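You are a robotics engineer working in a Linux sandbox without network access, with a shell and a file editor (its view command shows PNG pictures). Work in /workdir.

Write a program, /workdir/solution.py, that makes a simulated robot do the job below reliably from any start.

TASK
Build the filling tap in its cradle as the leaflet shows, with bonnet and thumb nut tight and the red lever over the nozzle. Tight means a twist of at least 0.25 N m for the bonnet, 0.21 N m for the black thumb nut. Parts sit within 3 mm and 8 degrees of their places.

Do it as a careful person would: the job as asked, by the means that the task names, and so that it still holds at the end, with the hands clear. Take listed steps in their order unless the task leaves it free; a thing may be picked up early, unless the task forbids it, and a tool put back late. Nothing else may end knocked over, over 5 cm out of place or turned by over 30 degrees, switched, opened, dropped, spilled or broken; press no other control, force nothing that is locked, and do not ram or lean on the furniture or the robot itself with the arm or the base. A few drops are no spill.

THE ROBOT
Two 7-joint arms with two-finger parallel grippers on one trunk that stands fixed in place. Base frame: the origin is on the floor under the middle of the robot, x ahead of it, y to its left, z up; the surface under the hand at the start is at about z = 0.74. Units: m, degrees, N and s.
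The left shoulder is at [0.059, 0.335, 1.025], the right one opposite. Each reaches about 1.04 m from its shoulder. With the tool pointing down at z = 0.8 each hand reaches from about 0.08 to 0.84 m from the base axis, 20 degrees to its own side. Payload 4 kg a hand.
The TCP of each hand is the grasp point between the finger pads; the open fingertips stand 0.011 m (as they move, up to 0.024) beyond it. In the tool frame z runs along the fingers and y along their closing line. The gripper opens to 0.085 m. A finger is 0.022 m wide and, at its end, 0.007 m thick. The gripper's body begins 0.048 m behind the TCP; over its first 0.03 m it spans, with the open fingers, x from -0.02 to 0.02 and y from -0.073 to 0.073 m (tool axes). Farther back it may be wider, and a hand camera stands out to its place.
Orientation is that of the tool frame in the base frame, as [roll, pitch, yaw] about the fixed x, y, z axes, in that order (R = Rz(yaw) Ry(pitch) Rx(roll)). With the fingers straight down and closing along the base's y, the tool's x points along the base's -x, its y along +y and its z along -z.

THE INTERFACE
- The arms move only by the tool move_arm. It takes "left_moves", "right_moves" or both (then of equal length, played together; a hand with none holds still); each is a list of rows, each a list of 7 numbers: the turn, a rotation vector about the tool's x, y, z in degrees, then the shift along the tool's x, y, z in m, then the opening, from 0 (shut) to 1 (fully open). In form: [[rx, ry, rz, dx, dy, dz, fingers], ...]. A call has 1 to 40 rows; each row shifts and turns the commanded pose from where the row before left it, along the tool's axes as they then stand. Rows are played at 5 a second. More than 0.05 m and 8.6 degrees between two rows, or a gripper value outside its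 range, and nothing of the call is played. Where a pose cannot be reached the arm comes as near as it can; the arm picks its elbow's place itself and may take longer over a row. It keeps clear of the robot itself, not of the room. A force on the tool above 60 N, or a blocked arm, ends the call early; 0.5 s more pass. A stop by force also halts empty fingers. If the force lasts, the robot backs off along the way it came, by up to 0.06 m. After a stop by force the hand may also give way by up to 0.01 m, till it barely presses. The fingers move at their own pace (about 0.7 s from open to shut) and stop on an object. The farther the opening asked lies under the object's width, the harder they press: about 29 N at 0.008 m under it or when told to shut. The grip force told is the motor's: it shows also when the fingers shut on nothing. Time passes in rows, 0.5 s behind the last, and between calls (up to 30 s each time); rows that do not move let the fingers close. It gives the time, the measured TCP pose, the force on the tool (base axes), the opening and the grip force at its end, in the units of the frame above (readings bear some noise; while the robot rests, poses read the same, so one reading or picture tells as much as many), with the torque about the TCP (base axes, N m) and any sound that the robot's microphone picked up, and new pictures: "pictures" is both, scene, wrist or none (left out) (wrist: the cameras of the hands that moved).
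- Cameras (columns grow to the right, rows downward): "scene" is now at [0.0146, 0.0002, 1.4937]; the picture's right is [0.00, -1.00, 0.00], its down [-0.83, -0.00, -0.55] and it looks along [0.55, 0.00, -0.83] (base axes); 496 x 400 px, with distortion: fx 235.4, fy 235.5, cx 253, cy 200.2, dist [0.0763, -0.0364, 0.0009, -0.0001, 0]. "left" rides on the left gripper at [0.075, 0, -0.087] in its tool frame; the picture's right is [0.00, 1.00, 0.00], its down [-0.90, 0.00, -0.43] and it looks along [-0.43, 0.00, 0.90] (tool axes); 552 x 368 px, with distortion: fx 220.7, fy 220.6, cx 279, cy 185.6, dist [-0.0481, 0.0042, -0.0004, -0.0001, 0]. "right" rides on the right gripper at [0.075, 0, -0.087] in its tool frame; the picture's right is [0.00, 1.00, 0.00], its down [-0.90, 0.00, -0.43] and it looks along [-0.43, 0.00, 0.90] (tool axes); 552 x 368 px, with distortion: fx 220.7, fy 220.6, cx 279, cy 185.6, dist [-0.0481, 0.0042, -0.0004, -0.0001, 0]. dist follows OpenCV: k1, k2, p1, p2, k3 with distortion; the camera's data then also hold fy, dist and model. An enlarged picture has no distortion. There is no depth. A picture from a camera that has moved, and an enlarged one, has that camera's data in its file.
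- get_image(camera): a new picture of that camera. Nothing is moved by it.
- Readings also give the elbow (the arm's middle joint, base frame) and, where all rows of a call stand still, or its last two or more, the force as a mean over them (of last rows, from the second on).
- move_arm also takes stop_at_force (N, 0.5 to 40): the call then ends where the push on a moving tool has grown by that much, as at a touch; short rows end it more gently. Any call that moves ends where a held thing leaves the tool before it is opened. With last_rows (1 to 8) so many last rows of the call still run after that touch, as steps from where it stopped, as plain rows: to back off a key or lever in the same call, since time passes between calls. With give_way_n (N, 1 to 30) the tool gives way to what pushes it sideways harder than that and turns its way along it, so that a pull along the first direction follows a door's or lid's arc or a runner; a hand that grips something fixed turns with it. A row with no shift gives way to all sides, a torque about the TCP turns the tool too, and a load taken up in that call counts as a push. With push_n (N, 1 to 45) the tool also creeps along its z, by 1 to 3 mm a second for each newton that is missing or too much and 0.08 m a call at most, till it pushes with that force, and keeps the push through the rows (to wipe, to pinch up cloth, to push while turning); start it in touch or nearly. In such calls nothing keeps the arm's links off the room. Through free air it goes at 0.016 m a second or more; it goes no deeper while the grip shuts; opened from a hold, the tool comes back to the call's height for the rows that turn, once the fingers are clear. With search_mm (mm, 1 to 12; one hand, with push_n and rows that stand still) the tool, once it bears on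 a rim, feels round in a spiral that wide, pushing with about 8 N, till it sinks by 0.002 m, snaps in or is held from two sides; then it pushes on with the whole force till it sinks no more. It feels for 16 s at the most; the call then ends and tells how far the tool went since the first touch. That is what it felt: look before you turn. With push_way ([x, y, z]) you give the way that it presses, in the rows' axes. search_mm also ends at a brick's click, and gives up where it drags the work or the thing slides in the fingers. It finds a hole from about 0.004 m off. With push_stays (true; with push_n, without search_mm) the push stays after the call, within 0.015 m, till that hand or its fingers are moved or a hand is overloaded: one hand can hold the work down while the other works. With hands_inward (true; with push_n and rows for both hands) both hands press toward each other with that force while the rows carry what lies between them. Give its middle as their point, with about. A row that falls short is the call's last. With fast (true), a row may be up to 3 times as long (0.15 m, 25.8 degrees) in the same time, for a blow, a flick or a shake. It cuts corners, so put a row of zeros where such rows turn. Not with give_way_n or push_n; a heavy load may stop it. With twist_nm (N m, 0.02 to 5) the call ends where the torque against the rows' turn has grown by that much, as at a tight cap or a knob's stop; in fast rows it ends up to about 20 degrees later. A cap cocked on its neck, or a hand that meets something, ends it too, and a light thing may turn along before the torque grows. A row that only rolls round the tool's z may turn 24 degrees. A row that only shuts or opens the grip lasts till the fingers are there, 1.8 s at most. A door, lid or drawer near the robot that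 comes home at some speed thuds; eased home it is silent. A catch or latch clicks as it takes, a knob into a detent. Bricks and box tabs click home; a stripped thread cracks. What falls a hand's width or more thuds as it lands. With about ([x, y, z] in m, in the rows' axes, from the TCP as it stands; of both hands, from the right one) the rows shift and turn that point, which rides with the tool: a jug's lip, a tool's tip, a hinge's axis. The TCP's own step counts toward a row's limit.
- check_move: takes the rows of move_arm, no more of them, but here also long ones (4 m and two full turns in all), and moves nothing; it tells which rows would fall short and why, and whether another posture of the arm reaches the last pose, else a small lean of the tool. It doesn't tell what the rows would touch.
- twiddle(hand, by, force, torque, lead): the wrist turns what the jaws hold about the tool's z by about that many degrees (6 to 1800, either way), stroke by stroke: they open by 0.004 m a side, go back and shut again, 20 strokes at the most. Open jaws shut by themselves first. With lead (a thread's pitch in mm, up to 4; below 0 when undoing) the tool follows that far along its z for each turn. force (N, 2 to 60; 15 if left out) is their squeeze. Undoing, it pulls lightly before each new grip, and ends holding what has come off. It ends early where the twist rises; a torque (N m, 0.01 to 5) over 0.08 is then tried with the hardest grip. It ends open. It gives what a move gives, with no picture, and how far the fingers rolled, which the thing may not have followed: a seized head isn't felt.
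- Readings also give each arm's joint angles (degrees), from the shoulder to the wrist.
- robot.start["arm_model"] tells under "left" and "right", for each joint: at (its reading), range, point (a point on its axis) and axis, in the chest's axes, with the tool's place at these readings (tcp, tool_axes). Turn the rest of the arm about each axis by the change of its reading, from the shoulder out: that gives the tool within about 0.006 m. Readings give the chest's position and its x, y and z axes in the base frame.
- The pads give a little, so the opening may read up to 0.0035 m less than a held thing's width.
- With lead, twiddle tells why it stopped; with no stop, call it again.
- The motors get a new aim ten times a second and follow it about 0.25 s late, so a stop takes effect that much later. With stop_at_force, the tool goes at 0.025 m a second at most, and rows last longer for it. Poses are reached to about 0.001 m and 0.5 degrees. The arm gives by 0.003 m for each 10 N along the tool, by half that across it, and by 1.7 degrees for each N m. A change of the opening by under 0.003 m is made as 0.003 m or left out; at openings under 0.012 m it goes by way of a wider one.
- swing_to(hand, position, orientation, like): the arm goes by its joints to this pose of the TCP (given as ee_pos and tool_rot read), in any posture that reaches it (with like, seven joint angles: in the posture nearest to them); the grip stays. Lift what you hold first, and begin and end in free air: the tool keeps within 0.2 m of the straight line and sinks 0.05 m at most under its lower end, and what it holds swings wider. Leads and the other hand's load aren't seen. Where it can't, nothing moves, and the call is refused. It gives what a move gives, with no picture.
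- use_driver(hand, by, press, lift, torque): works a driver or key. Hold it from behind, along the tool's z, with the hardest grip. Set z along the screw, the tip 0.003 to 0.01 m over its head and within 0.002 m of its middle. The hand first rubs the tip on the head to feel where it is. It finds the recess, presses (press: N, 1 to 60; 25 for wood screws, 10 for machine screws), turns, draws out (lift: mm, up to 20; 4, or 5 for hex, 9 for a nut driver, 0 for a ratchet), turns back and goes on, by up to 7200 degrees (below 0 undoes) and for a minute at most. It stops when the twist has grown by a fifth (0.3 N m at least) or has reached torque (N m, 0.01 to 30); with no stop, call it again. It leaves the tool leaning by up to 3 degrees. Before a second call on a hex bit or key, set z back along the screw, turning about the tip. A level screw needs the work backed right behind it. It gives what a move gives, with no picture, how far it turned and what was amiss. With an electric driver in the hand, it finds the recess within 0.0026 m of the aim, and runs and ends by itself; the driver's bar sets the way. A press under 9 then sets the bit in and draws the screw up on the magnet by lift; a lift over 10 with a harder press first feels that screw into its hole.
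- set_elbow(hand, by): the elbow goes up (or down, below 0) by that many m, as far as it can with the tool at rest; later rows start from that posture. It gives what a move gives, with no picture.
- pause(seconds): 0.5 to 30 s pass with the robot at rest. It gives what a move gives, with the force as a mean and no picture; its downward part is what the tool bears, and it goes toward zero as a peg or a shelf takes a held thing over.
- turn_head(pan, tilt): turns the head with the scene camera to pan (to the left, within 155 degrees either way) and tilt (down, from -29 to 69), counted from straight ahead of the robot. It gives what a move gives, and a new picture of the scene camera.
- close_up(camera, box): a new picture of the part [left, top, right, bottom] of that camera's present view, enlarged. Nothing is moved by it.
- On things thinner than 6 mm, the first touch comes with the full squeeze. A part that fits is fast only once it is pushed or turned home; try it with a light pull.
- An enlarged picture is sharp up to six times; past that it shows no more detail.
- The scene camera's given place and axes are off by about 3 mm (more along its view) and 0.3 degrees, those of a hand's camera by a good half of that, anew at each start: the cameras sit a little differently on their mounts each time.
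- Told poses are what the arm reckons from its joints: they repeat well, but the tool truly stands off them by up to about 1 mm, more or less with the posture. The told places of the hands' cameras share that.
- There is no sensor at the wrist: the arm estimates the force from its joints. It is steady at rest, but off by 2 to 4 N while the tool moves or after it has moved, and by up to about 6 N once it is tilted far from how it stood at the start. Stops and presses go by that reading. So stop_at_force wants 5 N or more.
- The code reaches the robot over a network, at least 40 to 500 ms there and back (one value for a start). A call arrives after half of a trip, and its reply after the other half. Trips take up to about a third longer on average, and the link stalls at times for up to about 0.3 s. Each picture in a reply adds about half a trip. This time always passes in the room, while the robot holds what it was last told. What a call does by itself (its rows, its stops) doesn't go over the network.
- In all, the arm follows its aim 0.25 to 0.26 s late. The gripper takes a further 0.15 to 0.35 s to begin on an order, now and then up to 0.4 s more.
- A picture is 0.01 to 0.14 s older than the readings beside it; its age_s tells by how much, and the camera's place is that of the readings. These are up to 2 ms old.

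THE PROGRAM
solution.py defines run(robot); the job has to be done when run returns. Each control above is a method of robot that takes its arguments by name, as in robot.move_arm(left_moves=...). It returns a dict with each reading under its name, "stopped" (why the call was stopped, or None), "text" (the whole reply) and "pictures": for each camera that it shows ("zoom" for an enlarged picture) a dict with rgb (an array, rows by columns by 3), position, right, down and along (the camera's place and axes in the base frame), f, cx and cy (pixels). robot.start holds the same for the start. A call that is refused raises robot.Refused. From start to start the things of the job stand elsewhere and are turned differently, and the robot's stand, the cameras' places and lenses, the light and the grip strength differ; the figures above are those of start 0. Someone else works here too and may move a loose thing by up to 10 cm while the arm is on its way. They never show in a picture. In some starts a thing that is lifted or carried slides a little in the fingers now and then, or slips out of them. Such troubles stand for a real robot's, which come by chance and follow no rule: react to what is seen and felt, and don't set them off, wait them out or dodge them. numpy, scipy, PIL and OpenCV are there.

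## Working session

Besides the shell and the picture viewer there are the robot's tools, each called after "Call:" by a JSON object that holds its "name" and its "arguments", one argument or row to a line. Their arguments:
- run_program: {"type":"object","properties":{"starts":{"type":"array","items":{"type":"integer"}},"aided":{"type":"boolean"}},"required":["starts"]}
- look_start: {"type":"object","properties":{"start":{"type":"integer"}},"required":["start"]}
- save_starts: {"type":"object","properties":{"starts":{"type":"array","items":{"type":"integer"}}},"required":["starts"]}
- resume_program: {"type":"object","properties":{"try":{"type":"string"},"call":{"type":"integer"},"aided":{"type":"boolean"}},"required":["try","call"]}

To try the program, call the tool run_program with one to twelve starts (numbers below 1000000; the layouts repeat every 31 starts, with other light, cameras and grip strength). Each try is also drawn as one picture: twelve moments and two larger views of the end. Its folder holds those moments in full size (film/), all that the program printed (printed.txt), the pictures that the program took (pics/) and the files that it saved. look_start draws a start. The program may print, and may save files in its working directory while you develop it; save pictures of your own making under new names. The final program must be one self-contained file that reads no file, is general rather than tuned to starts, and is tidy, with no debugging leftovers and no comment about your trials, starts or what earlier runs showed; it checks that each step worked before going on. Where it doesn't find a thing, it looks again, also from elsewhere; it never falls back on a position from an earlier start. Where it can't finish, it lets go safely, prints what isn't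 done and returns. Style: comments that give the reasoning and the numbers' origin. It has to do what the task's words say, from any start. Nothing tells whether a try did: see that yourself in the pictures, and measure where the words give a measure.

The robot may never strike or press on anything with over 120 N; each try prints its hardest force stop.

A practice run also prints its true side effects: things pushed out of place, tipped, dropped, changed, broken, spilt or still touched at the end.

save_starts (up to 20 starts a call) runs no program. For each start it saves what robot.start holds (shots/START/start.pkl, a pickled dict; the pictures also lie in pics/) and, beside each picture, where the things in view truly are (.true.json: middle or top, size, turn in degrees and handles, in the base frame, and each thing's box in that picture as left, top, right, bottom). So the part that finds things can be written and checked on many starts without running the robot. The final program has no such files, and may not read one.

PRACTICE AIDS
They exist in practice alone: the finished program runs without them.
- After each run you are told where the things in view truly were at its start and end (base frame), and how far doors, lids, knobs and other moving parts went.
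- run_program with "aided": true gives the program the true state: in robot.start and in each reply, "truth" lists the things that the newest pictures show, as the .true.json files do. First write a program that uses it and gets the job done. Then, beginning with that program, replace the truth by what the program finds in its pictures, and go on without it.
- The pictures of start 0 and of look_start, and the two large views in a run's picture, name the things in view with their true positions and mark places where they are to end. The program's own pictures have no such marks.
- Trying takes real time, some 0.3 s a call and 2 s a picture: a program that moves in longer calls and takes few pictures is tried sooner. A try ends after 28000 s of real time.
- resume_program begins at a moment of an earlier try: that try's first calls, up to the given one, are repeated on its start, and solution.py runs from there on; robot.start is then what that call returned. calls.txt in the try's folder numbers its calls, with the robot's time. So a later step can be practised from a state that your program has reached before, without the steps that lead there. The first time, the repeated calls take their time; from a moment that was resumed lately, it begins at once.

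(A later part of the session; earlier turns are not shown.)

```bash
cd /workdir && cat src/3_*.py
```

```text
# ---------------------------------------------------------------------------- the parts

DOWN = pose(roll=180)       # a hand with the fingers straight down and its camera on the +x side
PAD = 11.                   # half the width of a finger
LEANS = np.array([0, 3, 6, 10, 14, 18, 22, 26, -3, -6, -10, -14, -18, -22, -26])
STEEP = np.r_[25:70:5, -65:-20:5]       # leans that leave room for a quarter turn to the other side


def fingertip(gap):
    """How far the fingertips stand beyond the TCP. They swing on links 57 mm long, which gives
    the told 11 mm when open and 24 mm when shut."""
    return np.sqrt(57.05 ** 2 - (gap / 2 - 5) ** 2) - 32.8


def grips(point, width, spins, leans=LEANS):
    """Poses of a hand whose fingertips come down to a point and no lower, for every spin about the
    vertical and every lean about the closing line. The more they lean, the nearer their low corner
    is to the point, so that the pads still cover a flat part."""
    spin, lean = grid(spins, leans).T
    aside = np.clip(.3 * lean, -10, 10)
    rise = (PAD - abs(aside)) * abs(np.sin(np.radians(lean)))
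    return (pose(point[0], point[1], point[2] + rise, spin) @ DOWN
            @ pose(pitch=lean) @ pose(aside, 0, -fingertip(width)))


def ring(outside, bore, height, colour, chamfer=0.):
    edges = [circle(radius, z) for radius in (outside, bore + chamfer) for z in (0, height)]
    if chamfer:
        edges += [circle(bore, chamfer), circle(bore, height - chamfer)]
    return Shape(edges, [barrel(outside, 0, height)], [tube(outside, 0, height, bore)],
                 colour, [circle((outside + bore) / 2, .8 * height)])


def seat_shape():
    """It stands on its rim, with its axis along x and its middle at the origin."""
    upright = pose(pitch=90)
    tread = barrel(16, -1.8, 1.8)
    return Shape([circle(radius, z, upright) for radius in (15.3, 9.8) for z in (-2.55, 2.55)],
                 [np.c_[carry(upright, tread[:, :3]), carry(upright, tread[:, 3:])]],
                 [placed(tube(15.4, -2.55, 2.55, 9.8), upright)], "blue", [circle(13, 0, upright)])


def ball_shape():
    """The stem's ball, with its middle as the origin. It is bored and flattened along x."""
    face = sphere(17.1)
    return Shape([circle(9.6, side, pose(pitch=90)) for side in (-13.6, 13.6)], [face[abs(face[:, 0]) < 13.6]],
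                 [lambda points: np.maximum(norm(points, axis=-1) - 17.1, abs(points[..., 0]) - 13.6),
                  tube(6.05, 0, 60), tube(4.1, 0, 79.8)])


BALL = ball_shape()


def stem_shape():
    """Under the ball is a spigot; over it are the shaft, a square 8 mm across and the thread."""
    square = ([rectangle((-4, 4), (-4, 4), z, 1) for z in (60, 66.6)]
              + [stroke((x, y, 60), (x, y, 66.6), step=1) for x in (-4, 4) for y in (-4, 4)])
    return Shape([BALL.edges, circle(6.05, 60), circle(3, 80.8)] + square,
                 [BALL.faces, barrel(4.8, -20.2, -17), barrel(6.05, 16, 60), barrel(4.1, 68, 79.8)],
                 [BALL.solid, tube(4.8, -20.2, 0), block((-4, 4), (-4, 4), (60, 66.6))],
                 "steel", [circle(7, 3), stroke((0, 0, 60), (0, 0, 80), step=3)])


def bonnet_shape():
    """A round flange under a hexagon whose flats face along x."""
    corners = carry(pose(yaw=np.arange(30, 400, 60)), np.array([[25.45, 0, 0]]))[:, 0]
    walls = [block((10.55, 22.05), (-12.7, 12.7), (0, 25), yaw) for yaw in range(0, 360, 60)]
    return Shape([circle(30.05, 7.2), circle(10.55, 25), circle(6.45, 17),
                  stroke(*corners + [0, 0, 7.2]), stroke(*corners + [0, 0, 25])],
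                 [], walls + [tube(30, 0, 7.2, 6.45), tube(20, 0, 17, 6.45)], "steel", [circle(17, 25)])


def lever_shape():
    """The square hole is at the origin and the red sleeve along +x."""
    return Shape([rectangle((-11.9, 12), (-11, 11), 8), rectangle((-4.3, 4.3), (-4.3, 4.3), 8, 1),
                  rectangle((40.3, 121), (-8.1, 8.1), 8.5, 4),
                  stroke((12, 8, 6), (40, 8, 6)), stroke((12, -8, 6), (40, -8, 6))],
                 [], [block((-12, 12), (-11, 11), (0, 7.9)), block((12, 121), (-8, 8), (0, 5.9))],
                 "red", [stroke((45, 0, 8), (118, 0, 8), step=4)])


class Stance:
    """A way for a part to rest on a floor at z = 0, and the grips that take it from there."""

    def __init__(self, width, hold, rest=np.eye(4), period=0, spins=(0,), leans=LEANS, drop=0.):
        self.width = width      # the fingers' gap when they hold it
        self.rest = rest        # its pose
        self.period = period    # the turn about the vertical after which it looks the same, 0 if round
        self.drop = drop        # how high it is let go when it is stood up again, for the fingers' sake
        # In the part's own frame: the hand's poses, with the fingertips down to the hold, and the
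        # turns that make no difference to it.
        self.grips = inv(rest) @ grips(hold, width, spins, leans)
        self.turns = inv(rest) @ pose(yaw=np.arange(0, 360, period or 15)) @ rest

    def headings(self, shape):
        """Its poses for a search: half a step moves no edge by more than about 4 mm."""
        step = min(np.degrees(8 / norm(carry(self.rest, shape.points)[:, :2], axis=1).max()), 22.5)
        return pose(yaw=span(0, self.period, step)[:-1] if self.period else [0]) @ self.rest


def on_its_side(width, height):
    """A ring that lies on its round face. Turned upright, it hangs over the pads' other corner."""
    return Stance(width, (0, 0, 2), pose(-height / 2, 0, width / 2, pitch=90), 180, leans=STEEP, drop=12)


@dataclass(eq=False)
class Part:
    """A part and how it is handled. Its frame has z up as it stands in the finished tap."""
    name: str
    shape: Shape
    home: np.ndarray        # its place in the finished tap, in the casting's frame
    upright: Stance
    fallen: Stance = None
    drop: float = 0.        # how far above its home it is let go
    straddle: float = 14.   # the gap at which the fingertips can press on its top
    lean: float = 4.        # how far it may lean in the tap before the rest is on
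    rack: tuple = (np.inf, np.inf)      # where the board has a raised rest for it
    lead: float = 0.        # its thread's pitch
    tight: float = 0.       # the twist that it needs, in N m
    pace: float = 0.        # how far it is turned in a row
    where: np.ndarray = None    # its pose as last seen; None while it is lost or in a hand
    last: np.ndarray = None     # the point where it was last known to be
    built: bool = False

    def __post_init__(self):
        self.stance = self.upright
        self.foot = self.upright.rest[2, 3]
        self.top = self.shape.points[:, 2].max()

    def points(self, where):
        return carry(where, self.shape.points)

    def lose(self):
        self.last, self.where = self.where[:3, 3], None


def make_parts():
    """The parts in the leaflet's order."""
    nut = Shape([circle(14.25, z) for z in (0, 13)] + [circle(4.3, z) for z in (0, 13)], [],
                [tube(14.2, 0, 13, 4.3)], "black", [circle(9, 13)])
    return [
        # A seat is let go with the fingertips just over the rim; a third of it is in its slot by then.
        *[Part("blue seat ring", seat_shape(), pose(side * 16.55, 0, 27),
               Stance(5.2, (0, 0, 21), pose(z=16), 180, (90,)),
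               Stance(32, (0, 0, .3), pose(z=2.55, pitch=90), leans=STEEP, drop=7),
               drop=26.3, straddle=0, lean=20) for side in (-1, 1)],
        # Held by its square, the stem lines up with the pads, and so its bore with the pipe.
        # Fallen, it lies on its ball and its end.
        Part("ball stem", stem_shape(), pose(z=25.2), Stance(8, (0, 0, 82.2), pose(z=20.2), 180, (0, 90)),
             Stance(12.1, (41, 0, 1), pose(z=17.1, pitch=99.3) @ pose(yaw=90), 360, (0, 180), STEEP),
             straddle=0),
        # The soft gasket only stays round when it is held by its wall, and only stays in the fingers
        # when they reach past it. The inner finger's links meet the stem's end 24 mm before it is down.
        Part("red gasket", ring(30.05, 24.05, 4, "red"), pose(z=46.5),
             Stance(8.4, (0, 26, -2.5), spins=(0, 180), drop=3), drop=24, straddle=40, rack=(-189.5, 75)),
        # Its twist grows by 0.1 N m a degree once it is down, so it is turned slowly.
        Part("bonnet", bonnet_shape(), pose(z=50.3), Stance(44.1, (0, 0, 13), period=60, spins=(30,)),
             drop=5.7, straddle=26, lead=2, tight=.25, pace=5),
        Part("yellow packing", ring(9.85, 6.6, 10, "yellow", .8), pose(z=67.3),
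             Stance(19.7, (0, 0, 3)), on_its_side(19.7, 10), drop=6),
        Part("brown collar", ring(12.75, 6.55, 7, "brown", .8), pose(z=77),
             Stance(25.5, (0, 0, 1.2)), on_its_side(25.5, 7), drop=.5),
        # It goes on 2 degrees off the nozzle's line, away from the stop pin, which it would only just
        # clear. Its own weight tips it by 9 degrees, and the washer with it, till the nut is down.
        Part("red lever", lever_shape(), pose(z=85.2, yaw=2), Stance(22, (0, 0, 1.2), period=360, spins=(0, 180)),
             lean=12, rack=(102.5, -100)),
        Part("washer", ring(10.85, 4.45, 3, "steel"), pose(z=92.7), Stance(21.7, (0, 0, .3)),
             drop=4, lean=14, rack=(40.5, -100)),
        Part("black thumb nut", nut, pose(z=95.5), Stance(30, (0, 0, 3)), on_its_side(30, 13),
             drop=8.2, lean=8, lead=1.25, tight=.21, pace=10)]


RIM = 57.4          # the height of the bowl's rim
STEM_TOP = 106.     # the height of the stem's end, once it is in
BOARD = ((-254.5, 285.5), (-150, 130))
TABLE, RACK = -10., 8.      # the heights of the table and of the rests on the board
SLOTS = ((-209.5, -94.5), (-154.5, -94.5))      # the seats' racks


def casting_shape():
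    """The bowl's rim gives the casting's place; the two hexagons on its pipe and the outer walls
    of the two slots for the seats give its heading."""
    edges = [circle(34.65, RIM), circle(31.95, RIM)]
    for side in (-1, 1):
        section = [(-17.2, 37.1), (0, 47), (17.2, 37.1)]
        edges += [stroke((side * 38, y, z), (side * 60, y, z)) for y, z in section]
        edges += [stroke(*[(side * x, y, z) for y, z in section]) for x in (38, 60)]
        edges += [stroke((side * 19.9, -16, 46), (side * 19.9, 16, 46))]
    return Shape(edges, [], [tube(34.6, 0, RIM, 32)])


CASTING = casting_shape()
SLOT = Shape([rectangle((-3.1, 3.1), (-16.2, 16.2), 10.5), rectangle((-7.8, 7.8), (-20, 20), 10.5)],
             [], [block((-7.8, 7.8), (-20, 20), (0, 10))])
BOARD_EDGE = Shape([rectangle(*BOARD, 0, step=6)], [], [block(*BOARD, (TABLE, -1))])


def ground(points):
    return np.minimum(block(*BOARD, (TABLE, 0))(points), points[..., 2] - TABLE)


def walls(points):
    """The room's corner, on the left and at the back."""
    return np.minimum(points[..., 0] + 620, 385 - points[..., 1])


def leaflet(points):
    """It leans back from just behind the board."""
    x, y, z = np.moveaxis(points, -1, 0)
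    return np.maximum((152 + .45 * z - y) / 1.1, abs(x - 40) - 220)


# What stands fixed, in the site's frame.
BOWL = bounded(union([tube(34.6, 0, RIM, 30.5), tube(31, 0, 46, 26)]
                     + [block((side * 20, side * 27), (-17, 17), (0, 46)) for side in (-1, 1)]), (0, 0), 35)
FIXTURES = [
    bounded(union([block((side * 33, end), (-14, 14), (0, 41)) for side, end in ((-1, -83), (1, 116))]     # pipe
                  + [block((side * 33, side * 60), (-17, 17), (0, 37)) for side in (-1, 1)]               # hexagons
                  + [block((side * 37, side * 59), (-28, 28), (0, 32)) for side in (-1, 1)]), (16, 0), 101),  # cradle
    bounded(tube(3, 0, 92.7, at=(54, -12.3)), (54, -12.3), 3),                                 # stop pin
    bounded(union([block((-197 + side * 14, -197 + side * 17.5), (-36, 6), (0, 32)) for side in (-1, 1)]
                  + [block((-214, -180), (-15 + side * 17, -15 + side * 21), (0, 32)) for side in (-1, 1)]),
            (-197, -15), 28),                                                                  # stem's holder
    bounded(union([placed(SLOT.solid, pose(*slot)) for slot in SLOTS]), (-182, -94), 45),      # seats' racks
    bounded(union([block((-225, -154), (y - 2.5, y + 2.5), (0, RACK - .5)) for y in (56, 94)]),
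            (-189.5, 75), 45),                                                                 # gasket's rails
    leaflet, walls]
```

```bash
cd /workdir && cat src/4_*.py
```

```text
# ---------------------------------------------------------------------------- the arms

SPARE_REACH = 6.        # an arm stretched further than this short of straight moves badly
SPARE_ANGLE = 15.       # nearer to the end of a joint's range, the elbow swings out instead
STILL = [0.] * 6


def hand_boxes(gap):
    """The hand as boxes (x, y and z ranges in the tool frame), the two pads first."""
    tip, inner = fingertip(gap), gap / 2
    fingers = [((-PAD, PAD), (inner, inner + 7), (tip - 38, tip)),           # pad
               ((-14, 14), (inner + 5, inner + 13), (tip - 30, tip - 9)),    # its backing
               ((-18, 18), (inner + 5, inner + 21), (tip - 40, tip - 24)),   # joint
               ((-20, 20), (inner + 1, min(inner + 42, 73)), (-48, tip - 40))]   # links
    boxes = [(xs, (side * ys[0], side * ys[1]), zs) for xs, ys, zs in fingers for side in (1, -1)]
    return boxes + [((-20, 20), (-73, 73), (-78, -48)),       # body, as told
                    ((-56, 56), (-46, 46), (-360, -78)),      # wrist
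                    ((56, 97), (-17, 17), (-112, -76))]       # camera


def hand_points(gap):
    """Points all over the outside of the hand, closer together toward the fingertips."""
    points = []
    for ranges in hand_boxes(gap):
        low, high = np.sort(ranges).T
        step = 4 if high[2] > -10 else 10 if low[2] > -200 else 15
        cloud = grid(*[span(a, b, step) for a, b in zip(low, high)])
        points.append(cloud[((cloud == low) | (cloud == high)).any(1)])
    return np.vstack(points)


class Arm:
    """One arm with its hand and camera."""

    def __init__(self, robot, side):
        self.robot, self.side = robot, side
        start = robot.start
        self.error = np.zeros(3)        # the hand's true less its told place, in the base's axes
        self.read(start)
        self.opening = self.gap
        model = start["arm_model"][side]
        joints = 1000 * np.array(model["point"])
        self.shoulder = (np.array(start["chest axes"]).T @ [*joints[0, :2], joints[1, 2]]
                         + 1000 * np.array(start["chest position"]))
        self.upper = norm(joints[3] - joints[1])
        self.fore = norm(joints[5] - joints[3])
        self.hand = norm(1000 * np.array(model["tcp"]) - joints[5])
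        self.reach = self.upper + self.fore - SPARE_REACH
        self.mirror = np.sign(model["axis"][0][2])    # the two arms count their joints oppositely
        self.lens = start["pictures"][side]
        self.mount = inv(self.pose) @ camera_pose(self.lens)
        self.camera_error = np.zeros(3)               # true less told place, in the tool's axes
        self.limits = np.array(model["range"])[:, 1] - SPARE_ANGLE
        self.load = None        # the part in the fingers
        self.held = None        # and its pose in the tool's frame

    def read(self, reply):
        def value(name):
            return np.array(reply[f"{self.side}_{name}"], float)
        roll, pitch, yaw = value("tool_rot")
        self.pose = pose(*1000 * value("ee_pos") + self.error, yaw, pitch, roll)
        self.aim = self.pose        # the pose that the next rows will start from
        self.gap = 1000 * float(value("finger_gap"))
        self.force = value("force")
        self.twist = float(value("moment")[2])
        self.joints = value("joint angles")
        self.stopped = reply["stopped"]

    # Reach and posture

    def stretch(self, poses):
        """From the shoulder to the wrist."""
        return poses[..., :3, 3] - self.hand * poses[..., :3, 2] - self.shoulder

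    def posture(self, poses):
        """The seven joint angles for these poses with the elbow straight above the arm's line."""
        line = self.stretch(poses)
        length = np.minimum(norm(line, axis=-1), self.upper + self.fore - 1)
        upper, fore = self.upper, self.fore
        lift = np.degrees(np.arctan2(line[..., 2], norm(line[..., :2], axis=-1))
                          + np.arccos((upper ** 2 + length ** 2 - fore ** 2) / (2 * upper * length)))
        bend = np.degrees(np.arccos((length ** 2 - upper ** 2 - fore ** 2) / (2 * upper * fore)))
        wrist = inv(pose(yaw=bearing(line), pitch=90 - lift + bend)) @ poses
        return np.stack([self.mirror * bearing(line), 90 - lift, 0 * lift, bend,
                         -self.mirror * bearing(wrist[..., :3, 2]), tilt_of(wrist),
                         self.mirror * bearing(wrist[..., 2, :3])], -1)

    def strain(self, poses):
        """How awkward these poses are: leaning, a rolled wrist and a stretched arm all count."""
        length, joints = norm(self.stretch(poses), axis=-1), self.posture(poses)
        cost = (180 - tilt_of(poses)) / 3 + (joints[..., 6] / 70) ** 2 + np.maximum(length - self.reach + 30, 0) / 10
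        bent = joints[..., 5] > 2 * SPARE_ANGLE     # a straight wrist has to spin round for small moves
        return np.where((length <= self.reach) & (abs(joints) < self.limits).all(-1) & bent, cost, np.inf)

    def roll(self, at):
        """How far the hand's camera is turned from outward, as the wrist's last joint has it."""
        return self.mirror * self.posture(at)[6]

    def outward(self, point):
        """The bearing of a point from the shoulder. The wrist's roll is in the middle of its
        range when the hand's camera is on that side."""
        return float(bearing(point - self.shoulder))

    def within_reach(self, goal):
        """The pose, leaned outward about the fingertips as little as needed: that brings the wrist nearer."""
        axis = unit(np.cross(goal[:3, 3] - self.shoulder, [0, 0, 1]))
        for _ in range(120):
            if norm(self.stretch(goal)) <= self.reach:
                break
            goal = turned(goal @ pose(z=20), .5 * axis) @ pose(z=-20)
        return goal

    def line(self, start, end, step=40.):
        """Poses from start to end, a row apart. The turn is split into a heading and a lean, and
        the heading goes the way round that the wrist's range allows."""
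        def split(at):
            axis = np.cross([0, 0, -1], at[:3, 2])
            lean = unit(axis) * (180 - tilt_of(at))
            roll = self.roll(at) + self.outward(at[:3, 3])
            return np.r_[at[:3, 3], roll + wrap(yaw_of(turned(at, -lean)) - roll), lean]
        first, last = split(start), split(end)
        change = last - first
        count = int(max(norm(change[:3]) / step, (abs(change[3]) + norm(change[4:])) / 8)) + 1
        return [self.within_reach(turned(pose(*values[:4]) @ DOWN, values[4:]))
                for values in np.linspace(first, last, count + 1)[1:]]

    # Moving

    def play(self, rows, **options):
        """Plays rows of turn and shift. True if nothing stopped them."""
        rows = [[*map(float, row[:3]), *(float(v) / 1000 for v in row[3:]),
                 float(np.clip(self.opening / 85, 0, 1))] for row in rows]
        for first in range(0, len(rows), 40):
            self.read(self.robot.move_arm(**{f"{self.side}_moves": rows[first:first + 40]}, **options))
            if self.stopped:
                return False
        return True

    def follow(self, path, **options):
        """Goes through these poses. The hand comes to rest some 0.5 mm off its aim, another way
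        each time, so only a third of that is made good in the next move; more would hunt."""
        rows = []
        for start, end in zip([self.aim] + path, path):
            turn, shift = difference(start, end)
            parts = int(max(norm(turn) / 8.5, norm(shift) / 49)) + 1    # the limits of a row
            for part in range(parts):
                done = Rotation.from_rotvec(turn * part / parts, degrees=True)
                rows.append([*turn / parts, *done.inv().apply(shift / parts)])
        arrived = self.play(rows + [STILL], **options)    # the still row lets the arm catch up
        turn, shift = difference(path[-1], self.pose)
        if arrived and norm(shift) < 1.6 and norm(turn) < 1:
            self.aim = path[-1] @ turned(pose(*shift / 3), turn / 3)
        return arrived

    def move(self, goal, step=40., **options):
        return self.follow(self.line(self.aim, goal, step), **options)

    def feel(self, goal, force=10.):
        """Goes gently down toward a pose, and gives the height that is left where it meets something.
        The force reading wanders, so a stop only counts when a second try gets no further."""
        for _ in range(4):
            before = self.pose[2, 3]
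            arrived = self.move(goal, step=5, stop_at_force=force)
            left = self.pose[2, 3] - goal[2, 3]
            if arrived and left > 1.6:      # it bears on something, too lightly for a stop: ease off
                self.aim = goal
                self.follow([raised(goal, left)])
            if arrived or left < 1.2 or before - self.pose[2, 3] < 1.5:
                break
        return left

    def push(self, rows, force, **options):
        """Plays rows while the hand presses straight down."""
        return self.play(rows, push_n=force, push_way=(-self.pose[2, :3]).tolist(), **options)

    def set_fingers(self, gap):
        self.opening = gap
        self.follow([self.aim])

    def swing(self, goal):
        """Goes through free air by the joints, and ends with the elbow up."""
        self.read(self.robot.swing_to(
            hand=self.side, position=(goal[:3, 3] / 1000).tolist(), like=self.posture(goal).tolist(),
            orientation=Rotation.from_matrix(goal[:3, :3]).as_euler("xyz", degrees=True).tolist()))

    # Seeing

    def screens(self, at):
        """What the hand itself puts in its camera's way, in a given pose."""
        fingers = placed(union([block(*ranges) for ranges in hand_boxes(self.gap)[:8]]), at)
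        return [fingers, placed(self.load.shape.solid, at @ self.held)] if self.load else [fingers]

    def look(self, points, margin, solids=()):
        """An enlarged picture of these points; the solids may stand in the way."""
        picture = close_up(self.robot, self.side, self.lens, self.pose @ self.mount, points, margin)
        return View(picture, self.error + self.pose[:3, :3] @ self.camera_error, self.screens(self.pose) + list(solids))
```

```bash
cd /workdir && cat src/5_*.py
```

```text
# ---------------------------------------------------------------------------- the job

TABLE_GUESS = 740.      # as told; each hand feels for the true height
SAFE = 120.             # whatever travels stays this far above the board: over the stem and the nut
SPARE_GAP = 8.          # the fingers come down 4 mm clear of a part on each side
SEEN = .33              # the score from which a fit counts; mere clutter stays under about 0.25
STROKE = 240            # a whole number of the hexagon's flats, and well inside the wrist's range


def best(found):
    """Of pairs of pose and score, the one with the highest score."""
    return max(found, key=lambda entry: entry[1])


class Job:
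    def __init__(self, robot):
        self.robot = robot
        self.arms = [Arm(robot, side) for side in ("left", "right")]
        self.active = None      # the arm that is out over the board; the other one is parked
        self.parts = make_parts()
        self.stem, self.lever = self.parts[2], self.parts[7]
        self.site = None
        self.lens = None        # the scene camera's data, as the head stands
        self.scene_error = np.zeros(3)

    # The room as it is known

    def on_site(self, x, y, z=0.):
        return (self.site @ [x, y, z, 1])[:3]

    def loose(self):
        return [part for part in self.parts if not part.built and all(part is not arm.load for arm in self.arms)]

    @staticmethod
    def bodies(parts, but=None):
        return [bounded(placed(part.shape.solid, part.where), part.where[:2, 3], part.shape.radius)
                for part in parts if part.where is not None and part is not but]

    def round_tap(self, but=None):
        """The solids that stand round the tap, which a hand at work on it has to miss."""
        return [placed(solid, self.site) for solid in FIXTURES] + self.bodies(self.loose(), but)

    def solids(self, but=None):
        return [placed(solid, self.site) for solid in FIXTURES + [BOWL]] + self.bodies(self.parts, but)

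    def floor(self, points, part):
        """The height in the site's frame of what a part would rest on at these points."""
        flat = carry(inv(self.site), points)[:, :2]
        low, high = np.transpose(BOARD)
        on_board = ((low - 5 < flat) & (flat < high + 5)).all(1)      # it may overhang, and be seen 5 mm off
        return np.where(norm(flat - part.rack, axis=1) < 15, RACK, np.where(on_board, 0., TABLE))

    def clearance(self, hand, cloud, solids):
        """How near a hand comes to things when it is lowered straight into this pose."""
        points = carry(hand, cloud)
        points = np.vstack([points + [0, 0, rise] for rise in range(0, 100, 12)])
        low = points[:, 2] < self.site[2, 3] + SAFE
        low[:len(cloud)] = True
        return union(solids)(points[low]).min()

    def plan(self, stages, gap, arms=None):
        """Chooses among ways to do something. Each stage gives the hand's poses, as a table with a
        cell for each way, and the solids to keep clear of. Gives the arm and its pose at each stage."""
        cloud = hand_points(gap)
        tables = np.broadcast_arrays(*[poses for poses, _ in stages])
        ways = []
        for arm in arms or self.arms:
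            costs = sum(arm.strain(poses) for poses, _ in stages) + 4 * (arm is not self.active)
            ways += [(costs[cell], arm, cell) for cell in zip(*np.nonzero(np.isfinite(costs)))]
        known, least, choice = {}, np.inf, None
        for cost, arm, cell in sorted(ways, key=lambda way: way[0]):
            for table, (_, solids) in zip(tables, stages):
                if solids and cost < least:
                    key = table[cell].tobytes()
                    if key not in known:
                        known[key] = self.clearance(table[cell], cloud, solids)
                    # Under 2 mm is within the errors of sight and arm; over 10 mm is ample.
                    cost += np.inf if known[key] < 2 else 1.5 * max(10 - known[key], 0)
            if cost < least:
                least, choice = cost, (arm, [table[cell] for table in tables])
        if choice is None:
            raise Trouble("no hand can get at it")
        return choice

    # Getting about

    def overhead(self, arm, at):
        """The pose, raised till the fingers and their load are at the safe height."""
        points = grid((-PAD, PAD), (-30, 30), [fingertip(0)])
        if arm.load:
            points = np.vstack([points, arm.load.points(arm.held)])
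        return raised(at, max(self.site[2, 3] + SAFE - carry(at, points)[:, 2].min(), 0))

    def go_over(self, arm, goal):
        """Straight up to the safe height, then across to above the goal."""
        top = arm.within_reach(self.overhead(arm, arm.aim))
        path = arm.line(arm.aim, top, step=15) + [top] if top[2, 3] > arm.aim[2, 3] + 2 else []
        if not arm.follow(path + arm.line(top, self.overhead(arm, goal))):
            raise Trouble(f"the {arm.side} arm {arm.stopped}")

    def hover(self, arm, point, roll):
        """Takes the empty hand over a point, with its camera turned this far from outward."""
        self.go_over(arm, pose(*point, arm.outward(point) + roll) @ DOWN @ pose(x=-15))

    @staticmethod
    def parked(arm):
        """High and to the side: out of the other arm's way and of the head's view of the board."""
        side = np.sign(arm.shoulder[1])
        return pose(340, side * 420, 1030, side * 15) @ DOWN

    def use(self, arm):
        """Makes this arm the one that works; with None, both are parked."""
        if self.active not in (None, arm):
            self.go_over(self.active, self.parked(self.active))
        self.active = arm
        if arm and arm.casting is None:
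            self.calibrate(arm)

    def nearest(self, point):
        return min(self.arms, key=lambda arm: norm(point - arm.shoulder))

    # Finding things

    def scene(self, point, radius):
        picture = close_up(self.robot, "scene", self.lens, camera_pose(self.lens), point, radius)
        return View(picture, self.scene_error)

    def find_board(self):
        """The green board gives the site but for a half turn, which the casting on it settles."""
        size, middle = np.ptp(BOARD, axis=1), np.mean(BOARD, axis=1)
        level = TABLE_GUESS - TABLE
        for pan, tilt in (0, 48), (25, 48), (-25, 48), (0, 30), (0, 65), (55, 48), (-55, 48):
            self.lens = self.robot.turn_head(pan=pan, tilt=tilt)["pictures"]["scene"]
            view = View(self.lens)
            mask = cv2.morphologyEx(view.mask("green").astype(np.uint8), cv2.MORPH_OPEN, np.ones((3, 3)))
            for outline in cv2.findContours(mask, cv2.RETR_EXTERNAL, cv2.CHAIN_APPROX_NONE)[0]:
                points = view.on_level(outline[:, 0], level)[:, :2].astype(np.float32)
                centre, sides, yaw = cv2.minAreaRect(points)
                if abs(np.sort(sides)[::-1] / size - 1).max() > .2:
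                    continue
                whole, inner = self.scene([*centre, level], 250), self.scene([*centre, level], 100)
                rough = pose(*centre, level, yaw + 90 * (sides[0] < sides[1])) @ pose(*-middle)
                board, _ = fit([whole], BOARD_EDGE, rough, (20, 20, 0, 4, 0, 0))
                casting, score = best(fit([inner], CASTING, site, (6, 6, 0, 0, 0, 0))
                                      for site in (board, board @ pose(*2 * middle, yaw=180)))
                if score > SEEN:
                    self.site = casting
                    return
        raise Trouble("the board with the casting is not to be seen")

    def calibrate(self, arm):
        """Finds the casting as this arm reckons, and how its camera really sits. The camera's error
        turns with the hand while the casting stays put, so looks from three sides part the two.
        A touch on the rim then parts the camera's error along its view from the board's height."""
        arm.opening, looks = 60., []
        for roll in 100, 0, -100:
            self.hover(arm, self.on_site(0, 0, RIM), roll)
            view = arm.look(carry(self.site, CASTING.points), 10, self.bodies(self.parts))
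            where, score = fit([view], CASTING, self.site, (11, 11, 10, 2.5, 0, 0))
            if score < SEEN:
                raise Trouble(f"the {arm.side} hand's camera does not show the casting")
            looks.append((where, arm.pose))
        yaw = yaw_of(sum(where for where, _ in looks))

        def solve(level):
            factors = np.vstack([np.c_[np.eye(3, 2), -hand[:3, :3]] for _, hand in looks])
            seen = np.concatenate([where[:3, 3] - [0, 0, level] for where, _ in looks])
            result = np.linalg.lstsq(factors, seen, rcond=None)[0]
            return pose(*result[:2], level, yaw), result[2:]

        casting, _ = solve(self.site[2, 3])
        # At a gap of 60 mm the pads come down on the rim at both sides.
        _, (touch,) = self.plan([(casting @ grips((0, 0, RIM), 60, ALL_ROUND, LEANS), self.round_tap())], 60, [arm])
        self.go_over(arm, touch)
        rise = arm.feel(raised(touch, -20)) - 20
        if abs(rise) > 17:
            raise Trouble("the casting's rim is not to be felt where it was seen")
        arm.casting, arm.camera_error = solve(casting[2, 3] + rise)
        if sum(other.casting is not None for other in self.arms) == 1:
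            self.align_scene(arm.casting[:3, 3] - self.site[:3, 3])

    def align_scene(self, error):
        """All that the head's camera has shown is off by as much as the casting was."""
        self.scene_error = error
        self.site = pose(*error) @ self.site
        for part in self.parts:
            if part.where is not None:
                part.where = pose(*error) @ part.where

    def sightings(self, view, part):
        """The places where a picture seems to show a part, with their scores."""
        others = union(self.bodies(self.parts) + [placed(solid, self.site) for solid in (BOWL, leaflet)])

        def allowed(points, rest):
            floor = rest[2, 3] - part.foot - self.site[2, 3]
            return (abs(self.floor(points, part) - floor) < 1) & (others(points + [0, 0, 2]) > 5)

        rests = np.vstack([self.site @ pose(z=floor) @ part.stances() for floor in (TABLE, 0, RACK)])
        tried = []
        for guess in scan(view, part.shape, rests, allowed):
            if len(tried) < 8 and sum(norm(guess[:3, 3] - other) < 8 for other in tried) < 3:
                tried.append(guess[:3, 3])
                where, score = fit([view], part.shape, guess, (3, 3, 0, 12 * bool(part.period), 0, 0))
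                if view.shown(part.shape, where) > .5 and view.coloured(part.shape, where) > .4:
                    yield where, score
                    if score > .6:      # nothing else scores as high
                        return

    def search(self, views):
        """Looks through pictures for the parts that are lost. The bright and big ones go first, so
        that a hole or a shadow in them is not taken for a small grey one."""
        own_screens = [view.screens for view in views]
        lost = [part for part in self.loose() if part.where is None]
        for part in sorted(lost, key=lambda part: (part.shape.colour in ("steel", "black"), -part.shape.radius)):
            found = [(None, SEEN + .05)]
            for view, screens in zip(views, own_screens):
                view.screens = screens + self.solids()
                found += self.sightings(view, part)
            part.where, _ = best(found)

    def look_round(self, point):
        arm = self.nearest(point)
        self.use(arm)
        self.hover(arm, np.r_[point[:2], self.site[2, 3] + 190], 0)
        self.search([arm.look(point, 130)])

    def survey(self, needed):
        """Finds lost parts: where they were last, then with the head's camera on the board and round
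        it, then with a hand's camera all over, first behind the casting, where the head cannot see."""
        def lost():
            return [part for part in needed if part.where is None]

        for part in lost():
            if part.last is not None:
                self.look_round(part.last)
        for places, radius in ([(-170, -10), (15, -10), (200, -10)], 150), \
                ([(-350, -60), (-120, -240), (160, -240), (380, -60)], 170):
            if lost():
                self.use(None)
                self.search([self.scene(self.on_site(*place), radius) for place in places])
        for place in (0, 80), (-170, 30), (190, 30), (0, -100), (-300, -80), (330, -80), (-130, -230), (160, -230):
            if lost():
                self.look_round(self.on_site(*place))

    def two_looks(self, arm, part, where, rolls):
        """Pictures of a part from two sides, which also tell its height."""
        points, views = part.points(where), []
        for roll in rolls:
            self.hover(arm, points.mean(0), np.clip(roll, -130, 130))
            views.append(arm.look(points, 14, self.solids(but=part)))
        return views

    def inspect(self, arm, part, take):
        """Takes a close look at a part, and makes sure of its neighbours too: someone may have moved
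        things since they were seen."""
        roll = arm.roll(take)
        views = self.two_looks(arm, part, part.where, (roll - np.copysign(75, roll), roll))
        # The polished ball looks much alike from all sides, so every heading gets a try.
        guesses = part.where @ pose(yaw=np.arange(0, 180, 22.5) if part is self.stem else [0])
        turn = 12 * bool(part.period)
        where, _ = best(fit(views, part.shape, guess, (8, 8, 0, turn, 0, 0)) for guess in guesses)
        where, score = refit(views, part.shape, where, (1, 1, 0, turn / 2, 0, 0), (4, 4, 10, turn / 2, 12, 12))
        part.where = where
        if score < SEEN:
            part.lose()
            raise Trouble("it is not where it was seen before")
        wide = arm.look(where[:3, 3], 120)
        for other in self.loose():
            if other is not part and other.where is not None:
                wide.screens = arm.screens(arm.pose) + self.solids(but=other)
                if wide.shown(other.shape, other.where) > .7:
                    other.where, score = fit([wide], other.shape, other.where, (7, 7, 0, 12 * bool(other.period), 0, 0))
                    if score < SEEN - .05:
                        other.lose()
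        wide.screens = arm.screens(arm.pose)
        self.search([wide])

    # Taking and placing

    def entry(self, part):
        """The height of a part's origin when it hangs 4 mm over its way into the tap."""
        return (STEM_TOP if self.stem.built else RIM) + part.foot + 4

    def plan_carry(self, part, goals):
        """The arm, its pose when it takes the part, and the one among the goals that suits."""
        takes = (part.where @ part.grips)[:, None]
        places = self.site @ goals[None] @ part.grips[:, None]
        rise = max(self.entry(part) - goals[0, 2, 3], 0)
        arm, (take, place, _, _) = self.plan([(takes, self.solids(but=part)), (places, self.round_tap(but=part)),
                                              (raised(takes, 25), []), (raised(places, rise), [])],
                                             part.width + SPARE_GAP)
        return arm, take, inv(self.site) @ place @ inv(take) @ part.where

    def fetch(self, part, goals):
        """Picks a part up to take it to one of the goals, which are in the site's frame."""
        arm, take, _ = self.plan_carry(part, goals)
        self.use(arm)
        arm.opening = part.width + SPARE_GAP
        self.inspect(arm, part, take)
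        arm, take, goal = self.plan_carry(part, goals)
        self.use(arm)
        self.reach_down(arm, take, part.width + SPARE_GAP)
        self.grasp(arm, part.width)
        # The closing pads centre the part and square it up; along them it stays where it lay.
        arm.load, arm.held = part, inv(take) @ part.where
        arm.held[[0, 2], 3] = (inv(arm.pose) @ part.where)[[0, 2], 3]
        part.lose()
        return arm, goal

    def reach_down(self, arm, goal, gap):
        arm.opening = gap
        self.go_over(arm, goal)
        if arm.feel(goal) > 2.5:
            raise Trouble("the fingers met something on their way down")

    @staticmethod
    def grasp(arm, width):
        arm.set_fingers(0)
        if not width - 3.5 < arm.gap < width + 2:      # the pads give by up to 3.5 mm
            found = arm.gap
            arm.set_fingers(max(found, width) + SPARE_GAP)
            raise Trouble(f"the fingers closed to {found:.0f} mm, not to {width:.0f} mm")

    @staticmethod
    def release(arm):
        """Opens by about 5 mm only, which leaves the gasket's inner finger clear of the stem."""
        arm.set_fingers(max(arm.load.width + 5, 13.5))
        arm.load = None

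    @staticmethod
    def check_hold(arm):
        """Measures how the part sits in the fingers: it may have slid or swung between the pads."""
        part = arm.load
        if arm.gap < part.width - 3.5:
            raise Trouble("it slipped out of the fingers")
        guess = arm.pose @ arm.held
        view = arm.look(part.points(guess), 10)
        view.screens = view.screens[:1]
        where, score = refit([view], part.shape, guess, (2.5, 1.2, 0, 0, 0, 0), (7, 1.5, 7, 2, 15, 2),
                             arm.pose @ pose(z=fingertip(part.width) - 4))
        if score < SEEN - .05:
            raise Trouble("it cannot be made out in the fingers")
        arm.held = inv(arm.pose) @ where

    def sight(self, arm, goal):
        """Measures the held part and its place from one pose of the hand, so that the errors of arm
        and camera cancel. Gives the hand's poses just over the way in and at the goal."""
        part = arm.load
        spot = arm.casting @ pose(z=STEM_TOP - 7 if self.stem.built else RIM)
        above = self.overhead(arm, arm.casting @ goal @ inv(arm.held))
        # The hand stands aside so that its load does not hide the spot from the camera.
        for aside in (-25, 0), (-45, 0), (-15, 32), (-60, 0):
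            hand = arm.within_reach(pose(*pose(yaw=yaw_of(above))[:2, :2] @ aside) @ above)
            rays = View.rays(carry(spot, grid((-6, 6), (-6, 6), (-7, 7))), (hand @ arm.mount)[:3, 3])
            if union(arm.screens(hand))(rays).min() > 0:
                break
        self.go_over(arm, hand)
        self.check_hold(arm)

        top = bottom = arm.casting
        if part.home[2, 3] < RIM:
            view = arm.look(carry(arm.casting, CASTING.points), 5, self.bodies(self.parts))
            where, score = fit([view], CASTING, arm.casting, (2, 2, 0, 1.5, 0, 0))
            top = bottom = where if score > SEEN else arm.casting
        if self.stem.built:
            upright = arm.casting @ self.stem.home
            view = arm.look(carry(upright, STEM_END.points), 10, self.bodies(self.parts, but=self.stem))
            where, score = fit([view], STEM_END, upright, (5, 5, 0, 10, 0, 0))
            if score > SEEN:
                top = pose(*where[:2, 3] - upright[:2, 3]) @ arm.casting
            if part.home[2, 3] > RIM:
                bottom = top
        return raised(top @ goal, self.entry(part) - goal[2, 3]) @ inv(arm.held), bottom @ goal @ inv(arm.held)

    def insert(self, arm, goal):
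        """Lowers the held part into the tap. Where it catches, a steady push with a wiggle slides
        it over a chamfer; where that fails, the hand feels round for the hole."""
        for _ in range(3):
            above, down = self.sight(arm, goal)
            self.go_over(arm, above)
            arm.feel(above)
            wiggle = [[*turn * arm.pose[2, :3], 0, 0, 0] for turn in (0, 0, 0, 2, 2, -2, -2, -2, -2, 2, 2, 0)]
            for rows, options in (None, {}), (wiggle, {}), (wiggle, {}), ([STILL] * 3, {"search_mm": 3}):
                if rows:
                    arm.push(rows, 10, **options)
                    down[:2, 3] = arm.pose[:2, 3]
                if arm.feel(down) < 1.5:
                    return
        raise Trouble("it does not go in")

    def look_at_tap(self, arm, part):
        """Where a part that was let go sits now, in the casting's frame."""
        home, roll = arm.casting @ part.home, arm.roll(arm.pose)
        views = self.two_looks(arm, part, home, (roll, roll - np.copysign(100, roll)))
        turn = 30 if part.period == 60 else min(part.period, 10)
        where, score = refit(views, part.shape, home, (1.5, 1.5, 2, turn, 2, 2), (4, 4, 12, turn, 12, 12))
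        return inv(arm.casting) @ where, score

    def put_in(self, part):
        arm, goal = self.fetch(part, raised(part.home, part.drop) @ part.turns())
        self.insert(arm, goal)
        if part.lead and 180 - tilt_of(arm.pose) < 3.5:
            self.stroke(arm, arm.roll(arm.pose) + 140)
        self.release(arm)
        part.built, part.where = True, arm.casting @ part.home
        sits, score = self.look_at_tap(arm, part)
        part.where = arm.casting @ sits

    # Screwing

    @staticmethod
    def stroke(arm, angle):
        """Turns what the fingers hold clockwise under a light push. True if it turned freely."""
        count = int(angle / 12) + 1
        return arm.push([[0, 0, angle / count, 0, 0, 0]] * count + [STILL], 6, twist_nm=.2)

    def screw(self, part):
        arm = self.nearest(self.site[:3, 3])
        self.use(arm)
        hands = pose(*part.where[:3, 3], yaw_of(part.where)) @ grips((0, 0, part.top - 9.5), part.width, part.spins, [0])
        rolls = wrap(yaw_of(hands) - arm.outward(part.where[:3, 3]))
        start = arm.within_reach(hands[abs(rolls - STROKE / 2 + 10).argmin()])
        self.reach_down(arm, start, part.width + 10)
        for _ in range(int((part.drop / part.lead + 3) * 360 / STROKE)):
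            self.grasp(arm, part.width)
            if not self.stroke(arm, STROKE):
                break
            arm.set_fingers(part.width + 10)
            arm.play([[0, 0, -24, 0, 0, 0]] * (STROKE // 24))
            start = raised(start, -part.lead * STROKE / 360)
            arm.move(start)
        else:
            raise Trouble("it turns on and on without getting tight")
        for _ in range(12):
            loaded = arm.twist
            arm.set_fingers(part.width + 5)
            if abs(loaded - arm.twist) > 1.5 * part.tight:
                self.look_at_tap(arm, part)
                return
            arm.set_fingers(0)
            arm.play([[0, 0, 2, 0, 0, 0]] * 4 + [STILL] * 2, twist_nm=2 * part.tight)
        raise Trouble("it does not get tight")

    def line_up(self, part, point, width, yaw):
        """Turns the stem to a heading by closing the fingers on its square or on the lever."""
        hands = pose(z=part.home[2, 3], yaw=yaw) @ grips(point, width, part.spins, LEANS)
        arm, (hand,) = self.plan([(self.site @ hands, self.round_tap())], width + 12)
        self.use(arm)
        self.reach_down(arm, arm.casting @ inv(self.site) @ hand, width + 12)
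        self.grasp(arm, width)
        arm.set_fingers(width + 12)
        return arm

    def recover(self):
        arm = self.active
        if arm and arm.load:
            if arm.gap > arm.load.width - 3.5:
                raise SystemExit
            arm.load = None

    def build(self, part):
        for _ in range(5):
            try:
                self.survey([part])
                if part.where is None:
                    raise Trouble("it is not to be seen")
                if part is self.lever:
                    self.line_up(self.stem, self.stem.hold, self.stem.width, 2)
                if not part.built:
                    self.put_in(part)
                if part.lead:
                    self.screw(part)
                return
            except Trouble as trouble:
                print(f"The {part.name}: {trouble}.")
                self.recover()
        raise Trouble(f"the {part.name} is not in")

    def work(self):
        for arm in self.arms:
            arm.swing(self.parked(arm))
        self.find_board()
        self.survey(self.parts)
        for part in self.parts:
            self.build(part)
        arm = self.line_up(self.lever, (80, 0, 1.5), 16.2, 1.8)
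        self.look_at_tap(arm, self.lever)
        self.use(None)


def run(robot):
    Job(robot).work()
```

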